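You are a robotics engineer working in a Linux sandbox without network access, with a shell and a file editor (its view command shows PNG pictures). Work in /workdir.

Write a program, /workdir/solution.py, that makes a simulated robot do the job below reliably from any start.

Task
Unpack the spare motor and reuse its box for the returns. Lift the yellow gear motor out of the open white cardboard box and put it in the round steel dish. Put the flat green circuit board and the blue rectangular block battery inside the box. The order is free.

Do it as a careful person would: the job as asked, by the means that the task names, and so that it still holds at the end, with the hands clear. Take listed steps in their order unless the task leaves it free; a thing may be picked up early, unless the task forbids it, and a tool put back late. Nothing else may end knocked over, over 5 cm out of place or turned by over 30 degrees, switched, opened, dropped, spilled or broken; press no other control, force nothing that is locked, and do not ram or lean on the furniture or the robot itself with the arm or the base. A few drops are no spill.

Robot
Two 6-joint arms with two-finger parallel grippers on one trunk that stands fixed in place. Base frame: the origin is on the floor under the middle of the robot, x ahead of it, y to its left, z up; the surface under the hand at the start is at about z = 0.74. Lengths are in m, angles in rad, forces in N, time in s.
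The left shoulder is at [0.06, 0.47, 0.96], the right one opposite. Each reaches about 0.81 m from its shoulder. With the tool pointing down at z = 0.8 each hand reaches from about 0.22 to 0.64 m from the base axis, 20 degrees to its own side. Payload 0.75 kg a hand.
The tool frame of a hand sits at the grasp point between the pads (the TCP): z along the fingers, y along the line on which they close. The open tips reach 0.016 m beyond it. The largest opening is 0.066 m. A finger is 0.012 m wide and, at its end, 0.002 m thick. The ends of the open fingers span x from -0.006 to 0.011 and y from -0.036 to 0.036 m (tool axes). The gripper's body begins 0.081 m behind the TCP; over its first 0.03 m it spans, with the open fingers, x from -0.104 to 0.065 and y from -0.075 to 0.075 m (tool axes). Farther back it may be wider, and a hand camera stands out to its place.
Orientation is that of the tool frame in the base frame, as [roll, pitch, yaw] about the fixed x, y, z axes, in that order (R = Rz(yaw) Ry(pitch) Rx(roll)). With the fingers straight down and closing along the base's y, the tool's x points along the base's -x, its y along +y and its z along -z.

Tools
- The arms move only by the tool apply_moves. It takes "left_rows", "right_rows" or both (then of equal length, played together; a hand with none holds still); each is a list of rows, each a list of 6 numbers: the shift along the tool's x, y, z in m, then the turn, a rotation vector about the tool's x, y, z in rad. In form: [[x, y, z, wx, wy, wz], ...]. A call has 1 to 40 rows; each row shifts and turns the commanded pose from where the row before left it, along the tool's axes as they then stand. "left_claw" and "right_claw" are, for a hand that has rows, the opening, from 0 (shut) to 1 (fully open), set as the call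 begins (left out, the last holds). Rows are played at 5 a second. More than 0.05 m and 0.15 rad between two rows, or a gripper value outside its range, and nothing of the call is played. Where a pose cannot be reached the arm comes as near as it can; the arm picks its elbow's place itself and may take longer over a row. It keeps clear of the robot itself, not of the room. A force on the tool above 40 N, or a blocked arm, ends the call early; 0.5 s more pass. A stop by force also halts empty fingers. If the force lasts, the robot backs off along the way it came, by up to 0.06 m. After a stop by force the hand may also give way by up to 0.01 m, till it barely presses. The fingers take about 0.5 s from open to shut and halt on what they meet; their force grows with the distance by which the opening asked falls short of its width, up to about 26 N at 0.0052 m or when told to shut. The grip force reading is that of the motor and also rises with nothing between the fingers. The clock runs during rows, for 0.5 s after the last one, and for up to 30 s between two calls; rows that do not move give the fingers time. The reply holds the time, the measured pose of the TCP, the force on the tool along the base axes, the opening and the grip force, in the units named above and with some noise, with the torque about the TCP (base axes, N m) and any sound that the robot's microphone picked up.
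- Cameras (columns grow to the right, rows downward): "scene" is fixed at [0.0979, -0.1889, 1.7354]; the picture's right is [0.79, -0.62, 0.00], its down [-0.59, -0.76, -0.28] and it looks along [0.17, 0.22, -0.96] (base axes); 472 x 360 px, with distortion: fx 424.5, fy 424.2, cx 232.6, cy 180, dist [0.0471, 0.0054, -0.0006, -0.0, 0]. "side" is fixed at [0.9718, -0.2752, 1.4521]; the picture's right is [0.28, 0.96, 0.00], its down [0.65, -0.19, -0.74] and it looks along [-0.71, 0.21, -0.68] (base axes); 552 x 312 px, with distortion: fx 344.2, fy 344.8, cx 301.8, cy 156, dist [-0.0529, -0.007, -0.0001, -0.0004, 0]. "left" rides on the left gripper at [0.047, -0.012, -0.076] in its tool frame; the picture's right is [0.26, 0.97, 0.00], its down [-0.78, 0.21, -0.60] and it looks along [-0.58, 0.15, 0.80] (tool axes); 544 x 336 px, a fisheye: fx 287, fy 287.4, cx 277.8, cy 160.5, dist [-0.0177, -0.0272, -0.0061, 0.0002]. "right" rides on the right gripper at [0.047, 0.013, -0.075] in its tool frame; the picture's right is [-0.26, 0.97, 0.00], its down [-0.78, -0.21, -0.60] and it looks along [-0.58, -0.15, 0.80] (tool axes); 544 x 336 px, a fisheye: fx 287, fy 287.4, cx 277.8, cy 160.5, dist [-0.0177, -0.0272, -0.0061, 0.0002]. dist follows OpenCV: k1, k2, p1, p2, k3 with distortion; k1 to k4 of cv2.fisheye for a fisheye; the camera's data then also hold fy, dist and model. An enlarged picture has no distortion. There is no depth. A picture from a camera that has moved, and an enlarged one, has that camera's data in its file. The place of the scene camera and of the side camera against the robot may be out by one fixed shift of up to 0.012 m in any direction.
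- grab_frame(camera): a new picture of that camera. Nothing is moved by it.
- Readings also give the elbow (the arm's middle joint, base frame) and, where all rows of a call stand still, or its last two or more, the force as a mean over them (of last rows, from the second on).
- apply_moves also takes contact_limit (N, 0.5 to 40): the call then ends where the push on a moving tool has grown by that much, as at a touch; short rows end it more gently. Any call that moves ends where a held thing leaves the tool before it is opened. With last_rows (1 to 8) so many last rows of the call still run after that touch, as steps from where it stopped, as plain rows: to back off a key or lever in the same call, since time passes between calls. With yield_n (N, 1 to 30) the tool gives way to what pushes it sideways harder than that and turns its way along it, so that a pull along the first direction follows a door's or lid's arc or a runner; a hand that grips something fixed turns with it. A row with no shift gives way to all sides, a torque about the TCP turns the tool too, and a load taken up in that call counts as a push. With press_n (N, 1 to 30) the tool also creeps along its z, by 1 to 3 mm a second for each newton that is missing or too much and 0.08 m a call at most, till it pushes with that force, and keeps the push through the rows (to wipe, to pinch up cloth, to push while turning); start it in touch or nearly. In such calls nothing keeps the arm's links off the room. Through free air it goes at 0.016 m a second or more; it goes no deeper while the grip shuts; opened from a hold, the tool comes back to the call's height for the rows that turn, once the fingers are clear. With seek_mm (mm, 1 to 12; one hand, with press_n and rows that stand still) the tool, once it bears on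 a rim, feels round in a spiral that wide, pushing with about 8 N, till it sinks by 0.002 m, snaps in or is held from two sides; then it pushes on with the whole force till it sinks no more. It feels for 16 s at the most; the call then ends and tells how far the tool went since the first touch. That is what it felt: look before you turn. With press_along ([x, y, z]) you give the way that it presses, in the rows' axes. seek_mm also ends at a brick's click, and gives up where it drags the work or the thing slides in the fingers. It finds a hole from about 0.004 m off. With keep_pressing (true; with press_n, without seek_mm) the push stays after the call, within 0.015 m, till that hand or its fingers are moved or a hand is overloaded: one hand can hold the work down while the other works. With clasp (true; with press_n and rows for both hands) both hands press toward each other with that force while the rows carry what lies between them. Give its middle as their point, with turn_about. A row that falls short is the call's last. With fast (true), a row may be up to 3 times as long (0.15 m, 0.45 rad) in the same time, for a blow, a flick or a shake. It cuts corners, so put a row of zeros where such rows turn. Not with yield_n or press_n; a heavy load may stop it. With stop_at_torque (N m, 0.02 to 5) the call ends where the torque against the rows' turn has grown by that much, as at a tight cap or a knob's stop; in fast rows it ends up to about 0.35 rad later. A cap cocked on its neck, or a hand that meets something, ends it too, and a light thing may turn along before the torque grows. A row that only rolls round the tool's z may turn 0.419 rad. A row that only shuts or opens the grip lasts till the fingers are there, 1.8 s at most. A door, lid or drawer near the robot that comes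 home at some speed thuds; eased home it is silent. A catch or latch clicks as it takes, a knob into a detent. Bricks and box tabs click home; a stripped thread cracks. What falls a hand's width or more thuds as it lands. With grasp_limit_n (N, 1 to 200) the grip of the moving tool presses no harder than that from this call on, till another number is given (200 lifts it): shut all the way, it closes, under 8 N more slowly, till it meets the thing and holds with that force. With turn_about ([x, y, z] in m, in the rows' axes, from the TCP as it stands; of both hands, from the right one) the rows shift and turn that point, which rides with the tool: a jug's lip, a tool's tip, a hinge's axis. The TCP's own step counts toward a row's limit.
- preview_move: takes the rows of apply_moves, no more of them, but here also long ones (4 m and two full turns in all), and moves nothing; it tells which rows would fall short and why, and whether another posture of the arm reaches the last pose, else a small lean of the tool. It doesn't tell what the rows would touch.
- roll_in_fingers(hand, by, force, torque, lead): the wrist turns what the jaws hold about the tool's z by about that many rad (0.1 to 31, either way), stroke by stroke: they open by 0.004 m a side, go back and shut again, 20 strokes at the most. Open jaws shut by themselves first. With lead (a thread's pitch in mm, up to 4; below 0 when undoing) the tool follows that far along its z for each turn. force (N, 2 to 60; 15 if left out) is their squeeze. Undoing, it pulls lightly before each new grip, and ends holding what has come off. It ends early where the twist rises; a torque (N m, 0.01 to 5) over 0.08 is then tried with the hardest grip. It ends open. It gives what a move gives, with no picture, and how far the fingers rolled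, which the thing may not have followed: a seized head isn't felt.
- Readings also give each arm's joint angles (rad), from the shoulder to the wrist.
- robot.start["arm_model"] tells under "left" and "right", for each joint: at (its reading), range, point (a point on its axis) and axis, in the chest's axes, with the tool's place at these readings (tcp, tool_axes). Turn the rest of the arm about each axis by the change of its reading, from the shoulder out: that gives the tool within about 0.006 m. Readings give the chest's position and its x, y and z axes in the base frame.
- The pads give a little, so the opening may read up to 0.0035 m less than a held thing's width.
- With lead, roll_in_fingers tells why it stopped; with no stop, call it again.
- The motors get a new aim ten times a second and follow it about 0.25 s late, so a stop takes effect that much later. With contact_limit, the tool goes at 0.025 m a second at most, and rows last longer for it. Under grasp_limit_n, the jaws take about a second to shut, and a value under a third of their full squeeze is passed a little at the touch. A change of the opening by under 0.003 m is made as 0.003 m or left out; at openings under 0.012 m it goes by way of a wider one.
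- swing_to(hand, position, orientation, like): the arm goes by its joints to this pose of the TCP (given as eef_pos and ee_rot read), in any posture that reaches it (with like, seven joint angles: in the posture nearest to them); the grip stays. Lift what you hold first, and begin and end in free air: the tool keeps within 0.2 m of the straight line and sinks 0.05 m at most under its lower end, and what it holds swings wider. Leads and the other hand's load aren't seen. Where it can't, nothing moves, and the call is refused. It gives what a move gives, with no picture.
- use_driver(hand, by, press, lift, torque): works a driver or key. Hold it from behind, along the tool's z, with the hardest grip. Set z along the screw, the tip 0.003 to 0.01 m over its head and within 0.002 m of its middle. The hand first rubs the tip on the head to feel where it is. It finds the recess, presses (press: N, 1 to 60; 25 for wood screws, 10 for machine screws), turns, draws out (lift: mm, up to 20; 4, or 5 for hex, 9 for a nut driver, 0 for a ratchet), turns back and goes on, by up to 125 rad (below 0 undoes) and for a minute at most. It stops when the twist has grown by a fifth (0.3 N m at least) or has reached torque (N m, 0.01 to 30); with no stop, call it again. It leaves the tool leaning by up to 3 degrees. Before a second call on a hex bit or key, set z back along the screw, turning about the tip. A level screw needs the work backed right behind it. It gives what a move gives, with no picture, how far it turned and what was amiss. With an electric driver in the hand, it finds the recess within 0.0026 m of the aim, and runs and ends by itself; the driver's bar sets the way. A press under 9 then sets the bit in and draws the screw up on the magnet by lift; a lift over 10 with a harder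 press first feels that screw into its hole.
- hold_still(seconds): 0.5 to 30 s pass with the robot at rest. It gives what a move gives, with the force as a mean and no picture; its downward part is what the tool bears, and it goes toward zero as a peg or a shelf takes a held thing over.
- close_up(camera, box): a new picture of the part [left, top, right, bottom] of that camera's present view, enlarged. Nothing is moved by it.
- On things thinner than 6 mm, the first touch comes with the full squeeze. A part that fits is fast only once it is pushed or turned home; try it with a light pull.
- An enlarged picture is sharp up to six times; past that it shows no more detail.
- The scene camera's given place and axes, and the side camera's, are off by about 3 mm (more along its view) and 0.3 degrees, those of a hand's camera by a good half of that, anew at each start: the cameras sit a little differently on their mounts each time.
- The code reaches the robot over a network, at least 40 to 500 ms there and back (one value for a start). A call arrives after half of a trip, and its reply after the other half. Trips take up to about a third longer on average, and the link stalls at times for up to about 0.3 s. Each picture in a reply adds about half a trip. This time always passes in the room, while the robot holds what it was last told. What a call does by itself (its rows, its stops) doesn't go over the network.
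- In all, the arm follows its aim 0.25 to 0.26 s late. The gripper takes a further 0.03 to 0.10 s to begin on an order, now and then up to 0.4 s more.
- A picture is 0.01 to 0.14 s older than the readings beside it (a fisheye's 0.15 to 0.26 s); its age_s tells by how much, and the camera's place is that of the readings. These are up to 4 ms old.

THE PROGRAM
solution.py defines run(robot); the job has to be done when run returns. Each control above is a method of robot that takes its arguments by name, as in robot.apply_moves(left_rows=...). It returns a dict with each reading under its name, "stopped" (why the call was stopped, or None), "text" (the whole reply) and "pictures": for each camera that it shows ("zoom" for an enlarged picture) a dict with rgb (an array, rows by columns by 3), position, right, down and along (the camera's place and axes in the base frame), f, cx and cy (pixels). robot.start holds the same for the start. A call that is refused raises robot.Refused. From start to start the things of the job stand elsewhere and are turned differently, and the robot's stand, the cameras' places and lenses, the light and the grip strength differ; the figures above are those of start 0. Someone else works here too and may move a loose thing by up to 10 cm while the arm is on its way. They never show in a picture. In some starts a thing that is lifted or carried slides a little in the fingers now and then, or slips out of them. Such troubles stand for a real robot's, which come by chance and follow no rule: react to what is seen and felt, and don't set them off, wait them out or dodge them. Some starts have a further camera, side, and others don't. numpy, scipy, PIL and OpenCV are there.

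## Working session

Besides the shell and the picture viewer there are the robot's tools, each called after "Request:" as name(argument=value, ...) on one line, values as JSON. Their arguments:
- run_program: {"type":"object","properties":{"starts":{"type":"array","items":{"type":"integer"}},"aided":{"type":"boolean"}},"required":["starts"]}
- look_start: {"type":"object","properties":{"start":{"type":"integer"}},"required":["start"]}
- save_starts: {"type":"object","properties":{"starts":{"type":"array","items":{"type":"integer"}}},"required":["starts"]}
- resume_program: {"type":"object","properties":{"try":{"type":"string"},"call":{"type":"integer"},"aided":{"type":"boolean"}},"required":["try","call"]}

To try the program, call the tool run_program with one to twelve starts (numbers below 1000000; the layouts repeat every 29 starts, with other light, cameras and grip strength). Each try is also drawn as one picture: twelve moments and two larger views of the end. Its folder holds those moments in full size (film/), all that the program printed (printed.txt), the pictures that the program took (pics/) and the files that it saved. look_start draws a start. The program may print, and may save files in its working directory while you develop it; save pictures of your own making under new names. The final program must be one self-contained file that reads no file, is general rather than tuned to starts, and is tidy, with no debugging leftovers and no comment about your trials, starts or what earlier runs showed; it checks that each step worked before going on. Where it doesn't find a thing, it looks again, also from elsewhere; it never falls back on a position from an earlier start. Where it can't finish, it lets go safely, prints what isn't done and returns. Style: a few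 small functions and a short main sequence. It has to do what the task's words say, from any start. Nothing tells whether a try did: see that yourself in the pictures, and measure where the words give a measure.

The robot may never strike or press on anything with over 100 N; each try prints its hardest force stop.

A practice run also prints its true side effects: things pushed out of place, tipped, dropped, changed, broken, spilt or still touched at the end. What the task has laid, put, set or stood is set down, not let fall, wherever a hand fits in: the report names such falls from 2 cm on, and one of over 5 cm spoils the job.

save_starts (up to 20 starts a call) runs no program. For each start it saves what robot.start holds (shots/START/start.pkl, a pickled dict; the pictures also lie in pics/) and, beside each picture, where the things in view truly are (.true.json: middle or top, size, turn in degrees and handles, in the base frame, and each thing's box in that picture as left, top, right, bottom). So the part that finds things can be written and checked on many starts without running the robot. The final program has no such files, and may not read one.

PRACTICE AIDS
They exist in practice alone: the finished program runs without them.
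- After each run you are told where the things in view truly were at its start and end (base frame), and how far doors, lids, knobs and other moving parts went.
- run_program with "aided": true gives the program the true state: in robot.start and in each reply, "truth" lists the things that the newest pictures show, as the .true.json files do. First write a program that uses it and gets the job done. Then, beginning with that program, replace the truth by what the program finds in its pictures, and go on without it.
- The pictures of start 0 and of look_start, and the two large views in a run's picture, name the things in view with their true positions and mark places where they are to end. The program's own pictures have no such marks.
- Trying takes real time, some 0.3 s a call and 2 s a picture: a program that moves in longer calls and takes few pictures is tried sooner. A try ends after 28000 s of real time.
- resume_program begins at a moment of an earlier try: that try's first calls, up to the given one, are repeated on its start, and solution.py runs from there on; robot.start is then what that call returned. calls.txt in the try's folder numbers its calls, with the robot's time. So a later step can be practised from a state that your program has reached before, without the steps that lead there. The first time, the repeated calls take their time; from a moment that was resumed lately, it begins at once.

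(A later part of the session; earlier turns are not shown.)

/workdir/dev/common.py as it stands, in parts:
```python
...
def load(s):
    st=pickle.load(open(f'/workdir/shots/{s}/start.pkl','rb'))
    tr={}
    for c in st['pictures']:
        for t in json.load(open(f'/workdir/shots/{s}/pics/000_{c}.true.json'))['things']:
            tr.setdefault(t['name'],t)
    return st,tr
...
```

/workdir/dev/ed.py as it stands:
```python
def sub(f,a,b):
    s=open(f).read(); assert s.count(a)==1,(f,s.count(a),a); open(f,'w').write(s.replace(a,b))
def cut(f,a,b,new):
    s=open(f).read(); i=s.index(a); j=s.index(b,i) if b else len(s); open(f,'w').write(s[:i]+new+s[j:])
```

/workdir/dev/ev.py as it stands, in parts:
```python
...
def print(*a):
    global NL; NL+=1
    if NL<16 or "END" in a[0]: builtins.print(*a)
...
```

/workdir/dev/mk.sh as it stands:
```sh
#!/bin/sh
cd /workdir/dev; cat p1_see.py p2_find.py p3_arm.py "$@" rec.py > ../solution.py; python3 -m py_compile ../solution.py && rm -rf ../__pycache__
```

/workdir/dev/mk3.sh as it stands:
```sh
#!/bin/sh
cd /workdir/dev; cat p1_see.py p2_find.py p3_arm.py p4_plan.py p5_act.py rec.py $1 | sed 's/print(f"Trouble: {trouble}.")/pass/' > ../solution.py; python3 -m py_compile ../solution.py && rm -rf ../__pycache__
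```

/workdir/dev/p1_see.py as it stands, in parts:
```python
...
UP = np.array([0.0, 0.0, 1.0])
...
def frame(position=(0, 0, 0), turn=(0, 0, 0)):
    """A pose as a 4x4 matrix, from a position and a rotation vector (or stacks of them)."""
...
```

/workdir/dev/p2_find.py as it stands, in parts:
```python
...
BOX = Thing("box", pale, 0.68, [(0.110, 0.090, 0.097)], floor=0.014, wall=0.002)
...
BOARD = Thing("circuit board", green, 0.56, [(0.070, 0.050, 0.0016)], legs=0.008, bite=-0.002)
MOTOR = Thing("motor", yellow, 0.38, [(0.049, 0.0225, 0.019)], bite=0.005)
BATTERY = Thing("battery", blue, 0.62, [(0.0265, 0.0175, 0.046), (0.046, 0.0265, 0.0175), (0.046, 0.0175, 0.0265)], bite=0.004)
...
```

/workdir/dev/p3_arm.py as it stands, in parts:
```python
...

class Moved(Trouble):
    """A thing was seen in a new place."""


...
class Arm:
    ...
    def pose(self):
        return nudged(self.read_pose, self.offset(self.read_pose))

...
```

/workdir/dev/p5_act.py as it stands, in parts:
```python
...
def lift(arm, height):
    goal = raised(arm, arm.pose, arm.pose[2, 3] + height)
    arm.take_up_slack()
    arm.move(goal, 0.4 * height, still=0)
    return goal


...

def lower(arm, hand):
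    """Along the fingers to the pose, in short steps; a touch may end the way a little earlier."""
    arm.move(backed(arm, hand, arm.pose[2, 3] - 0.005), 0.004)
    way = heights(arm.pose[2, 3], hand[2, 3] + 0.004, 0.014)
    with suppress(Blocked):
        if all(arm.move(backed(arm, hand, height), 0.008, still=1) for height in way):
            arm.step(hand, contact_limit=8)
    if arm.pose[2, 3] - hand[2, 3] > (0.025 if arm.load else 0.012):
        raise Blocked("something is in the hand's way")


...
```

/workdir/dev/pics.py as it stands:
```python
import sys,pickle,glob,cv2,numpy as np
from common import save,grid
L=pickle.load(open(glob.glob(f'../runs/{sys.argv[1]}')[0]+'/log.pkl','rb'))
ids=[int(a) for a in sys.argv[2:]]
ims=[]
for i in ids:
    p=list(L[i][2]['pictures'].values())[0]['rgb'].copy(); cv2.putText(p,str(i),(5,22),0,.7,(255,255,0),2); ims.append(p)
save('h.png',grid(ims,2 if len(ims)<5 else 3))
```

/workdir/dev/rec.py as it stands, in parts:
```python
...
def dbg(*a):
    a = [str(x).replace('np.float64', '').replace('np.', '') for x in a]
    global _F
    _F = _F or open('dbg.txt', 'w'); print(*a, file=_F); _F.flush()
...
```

```bash
cd /workdir/dev; grep "err box\|err dish" ../runs/045_start182/dbg.txt | head -4; python3 - <<'E'
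import pickle,numpy as np
L=pickle.load(open('../runs/045_start182/log.pkl','rb'))
for i in [29,36,37,38,39,40,41,42,43,45,47,60]:
    n,k,o=L[i]
    tr={t['name']:t for t in o.get('truth',[])}
    print(i,n,np.round(o.get('left_eef_pos',0),4),o.get('left_grip_width'),o.get('left_finger_force'),o.get('left_ft_force'),[(m,tr[m]['centre'],tr[m].get('tilt')) for m in('gear motor','foam pad') if m in tr])
for n,k,o in L:
    t=[t for t in o.get('truth',[]) if t['name']=='foam pad']
    if t: print(t); break
print([t for t in L[29][2]['truth'] if t['name']=='gear motor'])
E
python3 pics.py 045_start182 29 47 68; grep -h "gripped motor" ../runs/0[34]*/dbg.txt | awk '{printf "%.3f\n",$3}' | sort | uniq -c
```

```text
      err box [ 7.8 -2.5] 0 true [0.32, -0.065, 0.788] -161.0 0
      err box [ 8.9 -3.9] 0 true [0.32, -0.065, 0.788] -161.0 0
      err box [ 9.3 -4.1] 1 true [0.32, -0.065, 0.788] -161.0 0
      err dish [10.4  0.5] -6 true [0.287, 0.143, 0.761] 69.0 0
29 grab_frame 0 None None None [('gear motor', [0.317, -0.064, 0.766], 0), ('foam pad', [0.32, -0.065, 0.748], 0)]
36 apply_moves [ 0.32   -0.06    0.8037] 0.0428 0.0 [-11.6, 23.4, 2.7] [('gear motor', [0.317, -0.064, 0.766], 0), ('foam pad', [0.32, -0.065, 0.748], 0)]
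37 apply_moves [ 0.3232 -0.0657  0.7951] 0.0428 0.1 [-6.8, 14.4, 3.9] [('gear motor', [0.317, -0.064, 0.766], 0), ('foam pad', [0.32, -0.065, 0.748], 0)]
38 apply_moves [ 0.3249 -0.0668  0.7814] 0.0428 0.1 [-6.2, 13.1, 4.4] [('gear motor', [0.317, -0.064, 0.766], 0), ('foam pad', [0.32, -0.065, 0.748], 0)]
39 apply_moves [ 0.3243 -0.0654  0.7724] 0.0428 0.0 [11.3, -19.3, -1.0] [('gear motor', [0.317, -0.064, 0.766], 0), ('foam pad', [0.32, -0.065, 0.748], 0)]
40 apply_moves [ 0.3246 -0.0652  0.7719] 0.0262 21.5 [10.7, -20.3, 0.4] [('gear motor', [0.32, -0.063, 0.766], 1), ('foam pad', [0.321, -0.065, 0.748], 0)]
41 apply_moves [ 0.3257 -0.0674  0.7804] 0.0262 21.6 [2.5, -6.4, -8.4] [('gear motor', [0.321, -0.065, 0.775], 1), ('foam pad', [0.322, -0.067, 0.756], 1)]
42 apply_moves [ 0.326  -0.0685  0.8012] 0.0262 22.3 [13.3, -27.1, -6.0] [('gear motor', [0.321, -0.066, 0.795], 2), ('foam pad', [0.322, -0.068, 0.777], 2)]
43 apply_moves [ 0.3214 -0.0592  0.8357] 0.0262 21.9 [11.3, -20.8, -4.8] [('gear motor', [0.317, -0.057, 0.83], 1), ('foam pad', [0.318, -0.059, 0.811], 1)]
45 apply_moves [ 0.3157 -0.0488  0.909 ] 0.0262 22.1 [-1.4, 1.9, -8.8] [('gear motor', [0.312, -0.047, 0.903], 1), ('foam pad', [0.313, -0.049, 0.885], 0)]
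47 grab_frame 0 None None None [('gear motor', [0.194, 0.119, 0.918], 2), ('foam pad', [0.195, 0.117, 0.899], 1)]
60 apply_moves [0.2921 0.1529 0.7811] 0.0265 22.4 [-8.3, 10.8, 10.8] [('gear motor', [0.285, 0.155, 0.777], 1), ('foam pad', [0.286, 0.153, 0.759], 6)]
[{'name': 'foam pad', 'centre': [0.32, -0.065, 0.748], 'size': [0.034, 0.058, 0.012], 'yaw': -161.0, 'tilt': 0, 'foot_top_z': [0.742, 0.754]}]
[{'name': 'gear motor', 'centre': [0.317, -0.064, 0.766], 'size': [0.029, 0.071, 0.024], 'yaw': -161.0, 'tilt': 0, 'foot_top_z': [0.754, 0.778]}]
      1 0.000
     41 0.021
      3 0.022
      5 0.026
     16 0.027
```

View /workdir/dev/h.png

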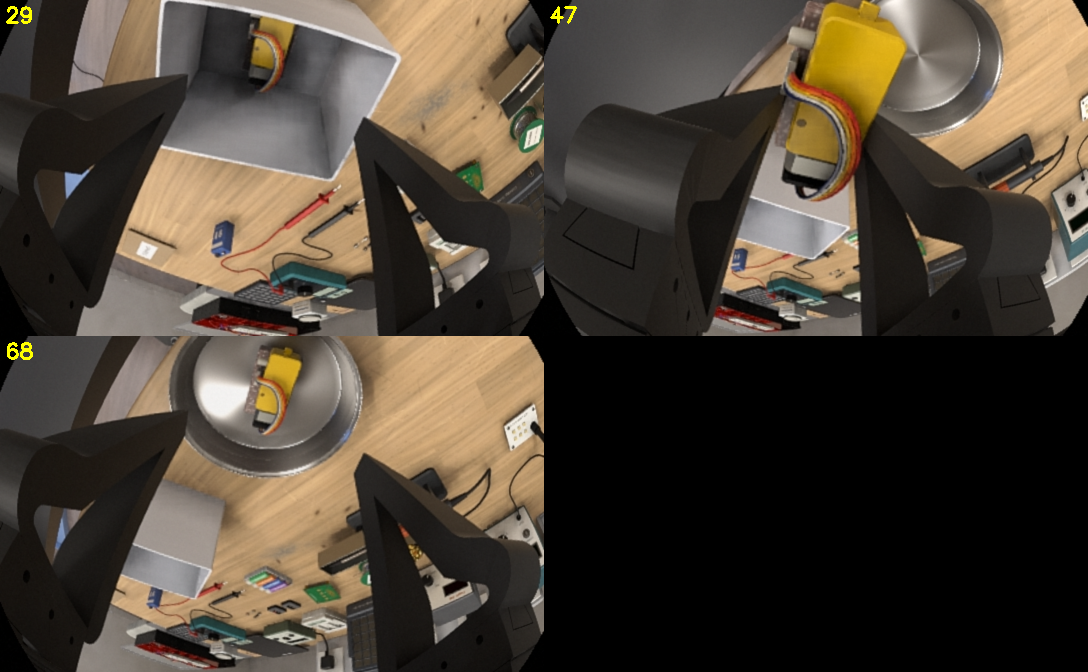

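```bash
cd /workdir/dev; cat > t24.py <<'E'
"""tip height at the motor's grasp"""
import sys,pickle,glob,re,numpy as np
rows=[]
for d in sorted(sum((glob.glob('../runs/'+p+'*') for p in sys.argv[1:]),[])):
    try: T=open(d+'/dbg.txt').read().split('\n'); L=pickle.load(open(d+'/log.pkl','rb'))
    except Exception: continue
    g=next((i for i,l in enumerate(T) if 'gripped motor' in l),None)
    if g is None: continue
    plan=[l for l in T[:g] if l.startswith('  grasp')][-1]; gz=float(re.findall(r'-?\d+\.\d*',plan)[-1])+0.754
    l=[l for l in T[:g] if ' to [' in l][-1]
    n=[float(x) for x in re.findall(r'-?\d+\.?\d*',l)]; c=int(n[0]); side=l.split()[1]
    off=n[3]+n[6]/1e3-L[c][2][side+'_eef_pos'][2]
    k=next(i for i in range(c+1,len(L)) if L[i][1].get(side+'_claw')==0)
    z=L[k][2][side+'_eef_pos'][2]+off
    seq=[round((L[i][2][side+'_eef_pos'][2]+off-gz)*1e3,1) for i in range(k-3,k+1)]
    rows.append((round((z-gz)*1e3,1),d[8:],'stretch',n[-1],'w',L[k][2][side+'_grip_width'],'stopped' if L[k-1][2]['stopped'] else '',seq,'off %.1f'%(off*1e3)))
rows.sort()
for r in rows[:14]+rows[-6:]: print(*r)
z=np.array([r[0] for r in rows]); s=np.array([r[3] for r in rows]); print(len(z),np.percentile(z,[5,25,50,75,95]))
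for lo,hi in((0,.45),(.45,.53),(.53,.56),(.56,.7)):
    m=(s>=lo)&(s<hi); print(lo,hi,m.sum(),z[m].mean().round(1),z[m].std().round(1))
E
python3 t24.py 030 036 039 041 045
```

```text
-4.0 045_start182 stretch 0.577 w 0.0262 stopped [19.2, 5.5, -3.5, -4.0] off 0.2
-3.5 036_start117 stretch 0.553 w 0.0212 stopped [19.5, 4.5, -3.5, -3.5] off -0.2
-3.5 045_start177 stretch 0.542 w 0.0264 stopped [17.7, 4.3, -3.6, -3.5] off -0.1
-3.2 039_start147 stretch 0.483 w 0.0213 stopped [17.1, 3.5, -3.4, -3.2] off -1.0
-2.3 036_start119 stretch 0.538 w 0.0214  [16.1, 5.8, -1.2, -2.3] off -1.9
-2.3 036_start130 stretch 0.55 w 0.0212 stopped [16.2, 1.5, -2.1, -2.3] off 1.3
-2.2 041_start170 stretch 0.416 w 0.0211  [17.8, 3.3, -1.0, -2.2] off 3.1
-2.2 045_start174 stretch 0.48 w 0.0211 stopped [18.4, 4.4, -2.1, -2.2] off 0.6
-2.1 036_start143 stretch 0.473 w 0.0215  [17.4, 4.0, -0.7, -2.1] off 2.5
-2.1 045_start180 stretch 0.505 w 0.0213  [17.5, 4.1, -2.0, -2.1] off 1.0
-1.9 030_start111 stretch 0.431 w 0.0267  [18.3, 3.4, -1.5, -1.9] off 2.3
-1.9 039_start165 stretch 0.429 w 0.0214  [16.1, 3.8, -1.5, -1.9] off 1.2
-1.9 041_start146 stretch 0.553 w 0.0213  [12.1, 7.1, -1.0, -1.9] off 0.0
-1.9 041_start162 stretch 0.465 w 0.0213 stopped [18.4, 4.3, -1.9, -1.9] off 1.4
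1.1 045_start175 stretch 0.551 w 0.0211 stopped [21.0, 5.8, 0.8, 1.1] off -2.9
2.0 045_start183 stretch 0.577 w 0.0214  [17.3, 4.2, 3.0, 2.0] off 2.6
2.0 045_start185 stretch 0.558 w 0.027 stopped [15.2, 3.5, 2.0, 2.0] off 0.0
2.7 041_start153 stretch 0.577 w 0.0211  [15.2, 3.4, 2.9, 2.7] off 0.6
3.1 030_start103 stretch 0.577 w 0.0223  [14.1, 3.3, 3.7, 3.1] off 0.1
4.5 039_start155 stretch 0.556 w 0.0215 stopped [14.5, 4.4, 4.4, 4.5] off -3.4
60 [-3.215 -1.8   -1.    -0.1    2.035]
0 0.45 14 -0.9 0.9
0.45 0.53 16 -1.4 0.8
0.53 0.56 17 -0.6 2.0
0.56 0.7 13 0.0 1.8
```

```bash
cd /workdir/dev; cat drop2.py; cat > t25.py <<'E'
"""foam pad at each grasp of the motor"""
import sys,pickle,glob,numpy as np
for d in sorted(sum((glob.glob('../runs/'+p+'*') for p in sys.argv[1:]),[])):
    try: L=pickle.load(open(d+'/log.pkl','rb'))
    except Exception: continue
    out=[]
    for i,(n,k,o) in enumerate(L):
        for side in('left','right'):
            if k.get(side+'_claw')==0:
                tr={t['name']:t for t in o.get('truth',[])}
                if 'gear motor' in tr and np.linalg.norm(np.array(tr['gear motor']['centre'])-o[side+'_eef_pos'])<.06:
                    nxt=next(({t['name']:t for t in L[j][2].get('truth',[])} for j in range(min(i+3,len(L)-1),i,-1) if any(t['name']=='foam pad' for t in L[j][2].get('truth',[]))),{})
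                    out.append('tcp%.0f m%.0f w%.0f pad%s'%((o[side+'_eef_pos'][2]-.7)*1e3,(tr['gear motor']['centre'][2]-.7)*1e3,o[side+'_grip_width']*1e3,nxt and round((nxt['foam pad']['centre'][2]-.7)*1e3)))
    print(d[8:],' | '.join(out))
E
python3 t25.py 025 028
```

```text
# ---- development: lets the motor fall back into the box a few times, to try the recovery
_deliver, _n = deliver, [0]
_rng = None
def deliver(bench, arm):
    global _rng
    _rng = _rng or np.random.default_rng(int(bench.robot.start['left_eef_pos'][0] * 1e4))
    thing = arm.load
    dbg('LIFTED', _n[0], arm.width)
    if _n[0] < 3:
        _n[0] += 1
        yaw = heading(arm.pose[:3, 1]) - np.pi / 2 + _rng.uniform(-1.2, 1.2)
        goal = hand_pose(np.r_[BOX.pose[:2, 3] + _rng.normal(0, 0.004, 2), arm.pose[2, 3]], yaw, _rng.uniform(0, 0.4))
        arm.move(arm.leaning(goal), 0.004); arm.move(arm.leaning(nudged(goal, np.r_[0, 0, -0.035, 0, 0, 0])), 0.004); arm.load = None
        arm.grip(arm.width + 0.006); arm.grip(0)
        arm.look(bench.table)
        m, b = _truth('motor'), _truth('box')
        if m and b:
            a = np.radians(b['yaw']); d = (np.array(m['centre']) - b['centre'])[:2] * 1e3
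            dbg('DROPPED', 'along %.0f across %.0f z %.3f askew %.0f tilt %s' % (d @ [np.cos(a), np.sin(a)], d @ [-np.sin(a), np.cos(a)], m['centre'][2], np.degrees(wrap(np.radians(m['yaw']) - a, np.pi)), m['tilt']))
        raise Trouble('test drop')
    return _deliver(bench, arm)
def _run(robot):
    bench = Bench(robot)
    work_on(bench, MOTOR, 13)
    attempt(bench, Bench.make_way)
025_start60 tcp75 m65 w21 pad48
025_start64 tcp75 m65 w21 pad48 | tcp73 m64 w22 pad48 | tcp81 m65 w22 pad48 | tcp72 m64 w23 pad48 | tcp76 m62 w24 pad48
025_start70 tcp69 m65 w22 pad48 | tcp76 m55 w26 pad54 | tcp74 m55 w22 pad48 | tcp77 m57 w26 pad48 | tcp69 m54 w22 pad59 | tcp66 m53 w22 pad59 | tcp70 m54 w27 pad59 | tcp66 m53 w29 pad59 | tcp81 m54 w13 pad59 | tcp79 m53 w0 pad75
025_start71 tcp75 m65 w21 pad48 | tcp73 m61 w22 pad48
025_start78 tcp72 m65 w21 pad48 | tcp66 m67 w24 pad101 | tcp66 m66 w20 pad48 | tcp68 m63 w26 pad48 | tcp70 m54 w28 pad48
025_start80 tcp72 m66 w21 pad48 | tcp77 m57 w7 pad48 | tcp77 m58 w8 pad47 | tcp78 m59 w9 pad48 | tcp79 m60 w10 pad48 | tcp78 m59 w10 pad68
025_start82 tcp71 m66 w27 pad48 | tcp66 m66 w21 pad108 | tcp79 m57 w18 pad48 | tcp84 m56 w0 pad48 | tcp80 m56 w0 pad59
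025_start84 tcp73 m65 w27 pad48 | tcp63 m67 w23 pad103 | tcp74 m61 w33 pad48 | tcp74 m67 w22 pad48 | tcp77 m57 w25 pad48 | tcp85 m54 w0 pad48 | tcp76 m54 w23 pad48
028_start60 tcp74 m66 w21 pad48 | tcp70 m60 w21 pad48 | tcp71 m54 w21 pad48 | tcp82 m54 w0 pad48 | tcp69 m57 w19 pad48
028_start64 tcp75 m65 w27 pad48 | tcp72 m66 w28 pad48 | tcp68 m64 w21 pad48 | tcp71 m61 w22 pad48
028_start70 tcp70 m66 w22 pad48 | tcp79 m54 w0 pad48 | tcp80 m54 w0 pad48 | tcp82 m54 w0 pad48 | tcp72 m54 w22 pad48 | tcp80 m59 w9 pad48 | tcp79 m56 w31 pad48 | tcp69 m57 w18 pad48 | tcp73 m64 w31 pad48 | tcp70 m57 w23 pad48 | tcp62 m56 w20 pad48
028_start71 tcp72 m65 w22 pad48 | tcp79 m90 w22 pad48 | tcp173 m158 w27 pad48 | tcp76 m55 w5 pad48 | tcp76 m56 w6 pad48 | tcp77 m56 w6 pad48 | tcp73 m54 w22 pad48 | tcp80 m55 w5 pad48 | tcp77 m56 w5 pad48 | tcp76 m55 w7 pad48 | tcp76 m54 w6 pad48
028_start78 tcp70 m66 w27 pad48 | tcp76 m60 w28 pad48 | tcp68 m55 w21 pad48 | tcp67 m54 w27 pad48
028_start80 tcp72 m66 w21 pad48 | tcp82 m60 w6 pad48 | tcp73 m60 w24 pad48 | tcp73 m56 w28 pad48 | tcp70 m57 w23 pad48
028_start82 tcp71 m65 w27 pad48 | tcp67 m66 w23 pad110 | tcp72 m68 w25 pad110 | tcp81 m54 w0 pad48 | tcp69 m54 w21 pad48
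028_start84 tcp76 m66 w27 pad48 | tcp70 m66 w22 pad75 | tcp65 m64 w22 pad48 | tcp75 m56 w6 pad48 | tcp72 m56 w6 pad48 | tcp79 m55 w6 pad48 | tcp58 m53 w21 pad{}
```

```bash
cd /workdir/dev; grep -h DROPPED ../runs/025*/dbg.txt ../runs/028*/dbg.txt | awk '{a=$3<0?-$3:$3; print a, $5, $7, $9, $11}' | sort -n | tr '\n' ';'
```

```text
1 -1 0.766 39 0;1 -2 0.788 -15 84;1 -3 0.753 11 175;1 8 0.765 22 175;2 8 0.765 2 173;3 -5 0.766 28 0;3 9 0.765 -14 175;4 -1 0.788 26 84;4 -16 0.766 -55 0;5 -1 0.766 -15 0;5 -6 0.766 39 0;5 4 0.766 54 107;6 -5 0.766 -4 0;6 6 0.764 -42 165;7 -12 0.766 -54 0;7 -27 0.762 -89 27;7 -7 0.753 -27 175;8 -17 0.766 -61 0;9 -2 0.764 68 156;9 -5 0.754 3 0;9 -6 0.766 29 0;9 -7 0.766 -9 0;9 11 0.759 -51 10;10 24 0.760 87 149;11 1 0.754 -47 0;14 -16 0.754 87 170;15 -21 0.754 -80 0;15 -8 0.754 -57 0;16 -3 0.754 27 0;16 11 0.766 -79 0;17 -10 0.755 50 120;17 -9 0.761 -7 91;18 -4 0.765 66 22;18 -6 0.762 60 16;18 -6 0.858 -37 95;18 3 0.753 -84 175;19 -13 0.765 -60 20;19 11 0.758 53 161;19 21 0.764 -1 91;20 -13 0.765 -48 21;20 -5 0.763 -1 95;21 -23 0.766 3 93;32 -2 0.754 -7 0;33 5 0.765 -4 144;37 7 0.754 4 0;39 7 0.756 74 92;
```

```bash
cd /workdir/dev; python3 - <<'E'
from ed import *
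sub('p2_find.py',"[(0.049, 0.0225, 0.019)], bite=0.005)","[(0.049, 0.0225, 0.019)], bite=0.006)")
sub('p5_act.py',"""    lower(arm, hand)
    hand = hand @ frame((np""","""    lower(arm, hand)
    if thing.holder is BOX and arm.pose[2, 3] < hand[2, 3] - 0.0025:  # so low, the fingers would pinch the foam pad too
        lift(arm, 0.025)
        lower(arm, frame(0.001 * UP) @ hand)
    dbg('  depth', thing.name, round((arm.pose[2, 3] - hand[2, 3]) * 1e3, 1))  #D
    hand = hand @ frame((np""")
E
python3 ev.py 045 | grep -v "moved\|END" | cut -c1-170 | head -60
```

```text
045_start173 195
  hold motor@40 w21.1 f34 rel[-5. -3.  9.]: 48:[-4.  1.  8.] t1 62:[-5.  1. 10.] t0 end 63 30s 
  hold board@120 w48.8 f33 rel[ 2. -3. 13.]: 127:[ 1. -8. 12.] t23 137:[ 1. -5. 13.] t25 end 144 33s 
  hold batt@166 w16.3 f34 rel[-1. -5.  5.]: 172:[ 1. -8.  3.] t4 182:[-0. -6.  4.] t6 end 187 28s 
045_start174 179
  hold motor@41 w21.1 f32 rel[-7.  3.  6.]: 49:[-9.  2. 10.] t18 end 63 29s 
  hold board@103 w48.7 f32 rel[ 4.  1. 12.]: end 126 29s 
  hold batt@150 w16.4 f32 rel[ 3. -0.  5.]: end 171 26s 
045_start175 195
  hold motor@39 w21.1 f33 rel[-5.  2. 13.]: end 61 30s 
  hold board@119 w49.0 f34 rel[-0. -2. 15.]: end 142 31s 
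  hold batt@166 w16.3 f33 rel[0. 3. 6.]: 172:[-4. -2.  5.] t7 186:[-5. -0.  6.] t5 end 187 28s 
045_start176 155
  hold motor@39 w21.3 f33 rel[13. -4.  6.]: 53:[16. -2.  7.] t26 end 61 34s 
  hold board@80 w48.8 f33 rel[ 1.  3. 13.]: 87:[ 4. -1. 19.] t28 89:[ 6. -1. 21.] t31 101:[ 3. -0. 20.] t18 end 103 34s 
  hold batt@126 w16.5 f33 rel[1. 1. 4.]: 132:[ 2. -1.  5.] t3 end 147 30s 
045_start177 177
  hold motor@41 w26.4 f23 rel[-3. -1.  6.]: end 63 26s 
  hold board@102 w49.0 f23 rel[ 7.  4. 14.]: 109:[ 4. -1. 14.] t24 end 125 30s 
  hold batt@149 w16.7 f23 rel[ 0. -1.  2.]: 164:[ 0. -1.  4.] t0 end 169 25s 
045_start178 156
  hold motor@40 w21.3 f33 rel[15. -2.  9.]: 48:[13. -3. 11.] t15 end 62 32s 
  hold board@80 w48.8 f32 rel[ 6.  0. 12.]: end 103 33s 
  hold batt@127 w16.5 f33 rel[ 2. -0.  4.]: 134:[ 4. -0.  7.] t2 end 148 31s 
045_start179 178
  hold motor@43 w21.5 f32 rel[20. -7.  8.]: 49:[ 15. -11.   8.] t2 52:[13. -8.  9.] t0 end 64 26s 
  hold board@101 w48.8 f32 rel[ 0.  0. 10.]: 108:[ 8. -6. 12.] t21 116:[ 9. -6. 17.] t25 end 124 28s 
  hold batt@148 w16.5 f32 rel[-0.  0.  4.]: 150:[-1.  0.  8.] t4 151:[-1.  0. 14.] t14 155:[-2.  1. 16.] t14 end 170 26s 
045_start180 154
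  hold motor@41 w21.3 f33 rel[-2.  9.  6.]: 44:[-2.  9. 16.] t22 50:[-3.  6. 17.] t21 60:[-4.  6. 13.] t0 end 62 27s 
  hold board@79 w48.8 f33 rel[ 7.  3. 14.]: 86:[ 8.  9. 11.] t14 end 102 31s 
  hold batt@125 w16.3 f33 rel[-1. -4.  5.]: 130:[ 0. -3.  8.] t0 131:[10.  2. 10.] t6 end 146 30s 
045_start181 151
  hold motor@37 w27.0 f32 rel[7. 2. 7.]: 42:[6. 3. 8.] t0 43:[ -8. -10.   6.] t17 47:[-7. -9.  4.] t16 end 59 28s 
  hold board@77 w49.0 f32 rel[ -2. -13.  23.]: 84:[ 7.  3. 14.] t26 97:[ 6.  2. 11.] t22 end 99 28s 
  hold batt@123 w16.8 f32 rel[11. -4.  5.]: 129:[13.  4.  8.] t2 end 143 23s 
045_start182 194
  hold motor@40 w26.2 f22 rel[ 4. -3.  6.]: 48:[ 6. -1.  4.] t1 59:[ 6. -4.  4.] t1 end 62 32s 
  hold board@120 w49.0 f22 rel[ 1. -2. 13.]: 127:[-6.  3. 11.] t22 end 142 33s 
  hold batt@165 w16.7 f22 rel[2. 1. 4.]: 171:[-1.  6.  1.] t3 end 186 31s 
045_start183 165
  hold motor@46 w21.4 f30 rel[15. -9. 10.]: 54:[14. -5. 11.] t1 end 69 32s 
  hold board@88 w49.0 f30 rel[17.  1. 15.]: 95:[13. -4. 13.] t8 end 111 34s 
  hold batt@135 w16.6 f30 rel[ 5. -1.  3.]: 142:[ 0. -2.  2.] t3 end 157 32s 
045_start185 174
  hold motor@38 w27.0 f30 rel[ 4.  3. 12.]: end 60 29s 
  hold board@98 w48.9 f30 rel[ 7.  2. 13.]: end 121 30s 
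  hold batt@146 w16.5 f30 rel[-2. -1.  7.]: 152:[ 3. -3.  7.] t3 end 166 28s 
```

```bash
cd /workdir/dev; sed -i 's/hand\[2, 3\] - 0.0025:  # so low/hand[2, 3] + 0.0125:  # so low/' p5_act.py; ./mk.sh p4_plan.py p5_act.py; sed -i 's/hand\[2, 3\] + 0.0125:  # so low/hand[2, 3] - 0.0025:  # so low/' p5_act.py; grep -n "so low" p5_act.py ../solution.py
```

```text
p5_act.py:100:    if thing.holder is BOX and arm.pose[2, 3] < hand[2, 3] - 0.0025:  # so low, the fingers would pinch the foam pad too
../solution.py:999:    if thing.holder is BOX and arm.pose[2, 3] < hand[2, 3] + 0.0125:  # so low, the fingers would pinch the foam pad too
```

Request:
run_program(starts=[182], aided=true)

```text
start 182: the program ran to its end; ended at 396 s after 235 calls; force stops 0; side effects: none; picture: runs/046_start182/film.png
truly, at the start (base frame, m): gear motor middle [0.317, -0.064, 0.766], turned -161.0 degrees; parts dish top [0.287, 0.143, 0.754], turned 69.0 degrees; blinker kit board middle [0.621, -0.062, 0.746], turned 163.0 degrees; spares box middle [0.32, -0.065, 0.788], turned -161.0 degrees; block battery middle [0.411, -0.326, 0.764], turned -106.0 degrees; steel parts dish middle [0.287, 0.143, 0.761], turned 69.0 degrees; soldering iron middle [0.506, 0.136, 0.78], turned -90.0 degrees; motor axle middle [0.299, -0.049, 0.763], turned to -0.0 degrees (shut 0.0, open 360.0); red probe middle [0.478, -0.215, 0.745], turned -90.0 degrees; iron stand middle [0.505, 0.122, 0.763], turned -90.0 degrees; foam pad middle [0.32, -0.065, 0.748], turned -161.0 degrees; black test lead plug middle [0.56, -0.38, 0.779], turned -90.0 degrees; black probe middle [0.52, -0.215, 0.745], turned -90.0 degrees; red test lead plug middle [0.56, -0.41, 0.779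], turned -90.0 degrees; red test lead middle [0.49, -0.394, 0.746]; black test lead middle [0.552, -0.328, 0.746]
truly, at the end (base frame, m): gear motor middle [0.296, 0.141, 0.766], turned 66.0 degrees; parts dish top [0.287, 0.143, 0.754], turned 69.0 degrees; blinker kit board middle [0.323, -0.058, 0.753], turned -68.0 degrees; spares box middle [0.322, -0.065, 0.788], turned -159.0 degrees; block battery middle [0.294, -0.076, 0.76], turned -68.0 degrees; spares box lid middle [0.33, -0.5, 0.744], turned -90.0 degrees; microfibre cloth middle [0.339, 0.658, 0.761], its own corners [[0.384, 0.761, 0.743], [0.42, 0.645, 0.743], [0.289, 0.528, 0.743], [0.339, 0.717, 0.804]], 28% lying open; nail brush middle [0.5, 0.52, 0.757], turned -80.0 degrees; red test lead middle [0.49, -0.394, 0.746]; supply lead plug middle [0.513, 0.369, 0.768], turned -90.0 degrees; LED lamp board middle [0.505, 0.35, 0.749], turned -90.0 degrees; red test lead plug middle [0.56, -0.41, 0.779], turned -90.0 degrees; black test lead plug middle [0.56, -0.38, 0.779], turned -90.0 degrees
truly, parts that move: motor axle turns from 0 (shut) to 360 (open) degrees: -0 at the start, -0 to -0 on the way, -0 at the end; meter dial turns from 0 (shut) to 270 (open) degrees: 0 at the start, 0 to 0 on the way, 0 at the end; fan power key slides from 0 (shut) to 2 (open) mm: -0 at the start, -0 to -0 on the way, -0 at the end
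Trouble: something is in the hand's way.
```

```bash
cd /workdir/dev; grep -v "look\|rim\|elsewhere\|err box\|err dish\|locate box\|locate dish\|battery\|circuit" ../runs/046_start182/dbg.txt | cut -c1-150 | sed -n 18,52p; grep "depth\|TROUBLE" ../runs/046_start182/dbg.txt
```

```text
      28 left to [ 0.322 -0.048  0.882] miss [ 2.3 -1.8  4.8 -0.6 -0.4 -0.3] [3.9, -5.0, 6.3] 0.066 0.56
   locate motor [((0.83), [0.328, -0.064], 'box')]
      err motor [ 15.8 -15.8] -1 true [0.317, -0.064, 0.766] -161.0 0
  grasp 1.7 [0.0006 0.0001 0.0232]
      31 left to [ 0.327 -0.064  0.88 ] miss [ 0.5  1.8 -3.3  0.3  0.1 -0.2] [-13.5, 25.9, -2.6] 0.0428 0.573
      32 left to [ 0.328 -0.067  0.863] miss [-0.3 -0.1 -0.1  0.4  0.3  0.1] [-7.5, 15.1, 0.5] 0.0428 0.572
      33 left to [ 0.329 -0.069  0.849] miss [ 0.9 -2.2  4.4 -0.8 -0.2  0.2] [3.5, -5.9, 6.1] 0.0428 0.572
      34 left to [ 0.329 -0.071  0.836] miss [-0.6  1.3 -4.7  0.3  0.1 -0. ] [-6.8, 13.0, 2.5] 0.0428 0.572
      35 left to [ 0.33  -0.073  0.822] miss [-0.1 -0.  -0.2  0.1 -0.1 -0.1] [4.3, -7.3, 4.2] 0.0428 0.573
      36 left to [ 0.331 -0.075  0.808] miss [-1.3  1.9  0.8  0.4  0.  -0. ] [-11.2, 23.5, 2.5] 0.0428 0.574
      37 left to [ 0.332 -0.077  0.795] miss [ 0.1 -0.4  0.4  0.4  0.  -0. ] [-11.7, 24.6, 3.7] 0.0428 0.575
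      38 left to [ 0.332 -0.079  0.781] miss [ 0.1 -3.1  3.9 -0.9 -0.2 -0.1] [-0.2, 1.7, 4.9] 0.0428 0.576
  call 39 stopped in row 2 (left hand): the force on the tool changed by as much as was asked; the commanded pose now lies on the row's line, as far a
      41 left to [ 0.332 -0.08   0.802] miss [ 1.7 -3.4  3.8 -0.7 -0.3 -0. ] [14.0, -27.2, -5.4] 0.0428 0.574
      42 left to [ 0.331 -0.076  0.801] miss [-1.3  1.  -0.   0.   0.3 -0. ] [7.9, -15.2, -6.1] 0.0428 0.575
      43 left to [ 0.332 -0.077  0.792] miss [ 0.1 -0.5 13.8 -0.7 -0.1 -0. ] [-9.9, 17.1, 0.4] 0.0428 0.575
      44 left to [ 0.332 -0.077  0.792] miss [ 3.7 -3.4 12.4 -1.3 -1.1 -0.2] [-1.0, 2.0, 5.3] 0.0428 0.575
TROUBLE 44 something is in the hand's way
      47 left to [ 0.335 -0.08   0.825] miss [ 0.6 -1.6 -0.3 -0.2 -0.2  0.1] [8.7, -15.1, -6.0] 0.0381 0.574
      48 left to [ 0.333 -0.075  0.852] miss [ 0.5 -0.9  2.3 -0.4 -0.3  0.1] [12.6, -24.2, -3.3] 0.0381 0.573
      49 left to [ 0.331 -0.07   0.88 ] miss [-1.1  0.7  0.2  0.1  0.  -0. ] [6.0, -12.6, -3.1] 0.0381 0.572
      50 left to [0.25 0.47 1.08] miss [-1.1  5.5 -2.8 -2.4  1.   0. ] [0.1, -1.8, -9.5] 0.066 0.372
   locate motor [((0.94), [0.328, -0.06], 'box')]
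      err motor [ 15.3 -12.5] -3 true [0.317, -0.064, 0.766] -161.0 0
ways motor [((2.6), 'right', None), ((3.0), 'right', None), ((4.2), 'left', None), ((7.2), 'left', None)]
      60 right to [ 0.336 -0.086  0.903] miss [ 5.  -3.9  2.3 -0.7 -0.6 -0.2] [-4.0, -5.4, 1.5] 0.066 0.5
   locate motor [((0.95), [0.324, -0.055], 'box')]
      err motor [12.3 -7.5] 0 true [0.317, -0.064, 0.766] -161.0 0
  grasp 0.1 [0.0022 0.     0.0221]
      62 right to [ 0.333 -0.082  0.881] miss [ 2.6  1.3  3.9  0.6 -0.4  0.2] [1.7, 2.4, 5.9] 0.066 0.496
   locate motor [((0.99), [0.324, -0.056], 'box')]
      err motor [13.1 -8. ] 0 true [0.317, -0.064, 0.766] -161.0 0
  grasp 0.1 [ 0.0022 -0.      0.0221]
      65 right to [ 0.329 -0.068  0.879] miss [-1.5 -0.9 -3.2 -0.3  0.2 -0.2] [-8.5, -15.7, -0.4] 0.0428 0.504
      66 right to [ 0.329 -0.068  0.862] miss [-0.   2.   4.9  0.2 -0.1 -0.1] [1.6, 2.5, 6.1] 0.0428 0.5
TROUBLE 44 something is in the hand's way
  depth motor 0.8
  depth circuit board 4.7
  depth battery -1.4
```

```bash
cd /workdir/dev; python3 - <<'E'
from ed import *
cut('p5_act.py',"    if thing.holder is BOX and arm.pose[2, 3] < hand[2, 3] - 0.0025","    dbg('  depth'","""    if thing.holder is BOX and arm.pose[2, 3] < hand[2, 3] - 0.003:
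        raise Replan("the fingers are so low that they would pinch the foam pad")
""")
sub('p3_arm.py','''class Moved(Trouble):
    """A thing was seen in a new place."""''','''class Replan(Trouble):
    """A step has to begin anew, but the map of the bench still holds."""''')
E
sed -i 's/\bMoved\b/Replan/g' p5_act.py; grep -n "Moved" p[1-5]_[sfap]*.py; ./mk.sh p4_plan.py p5_act.py
```

```text
(no output)
```

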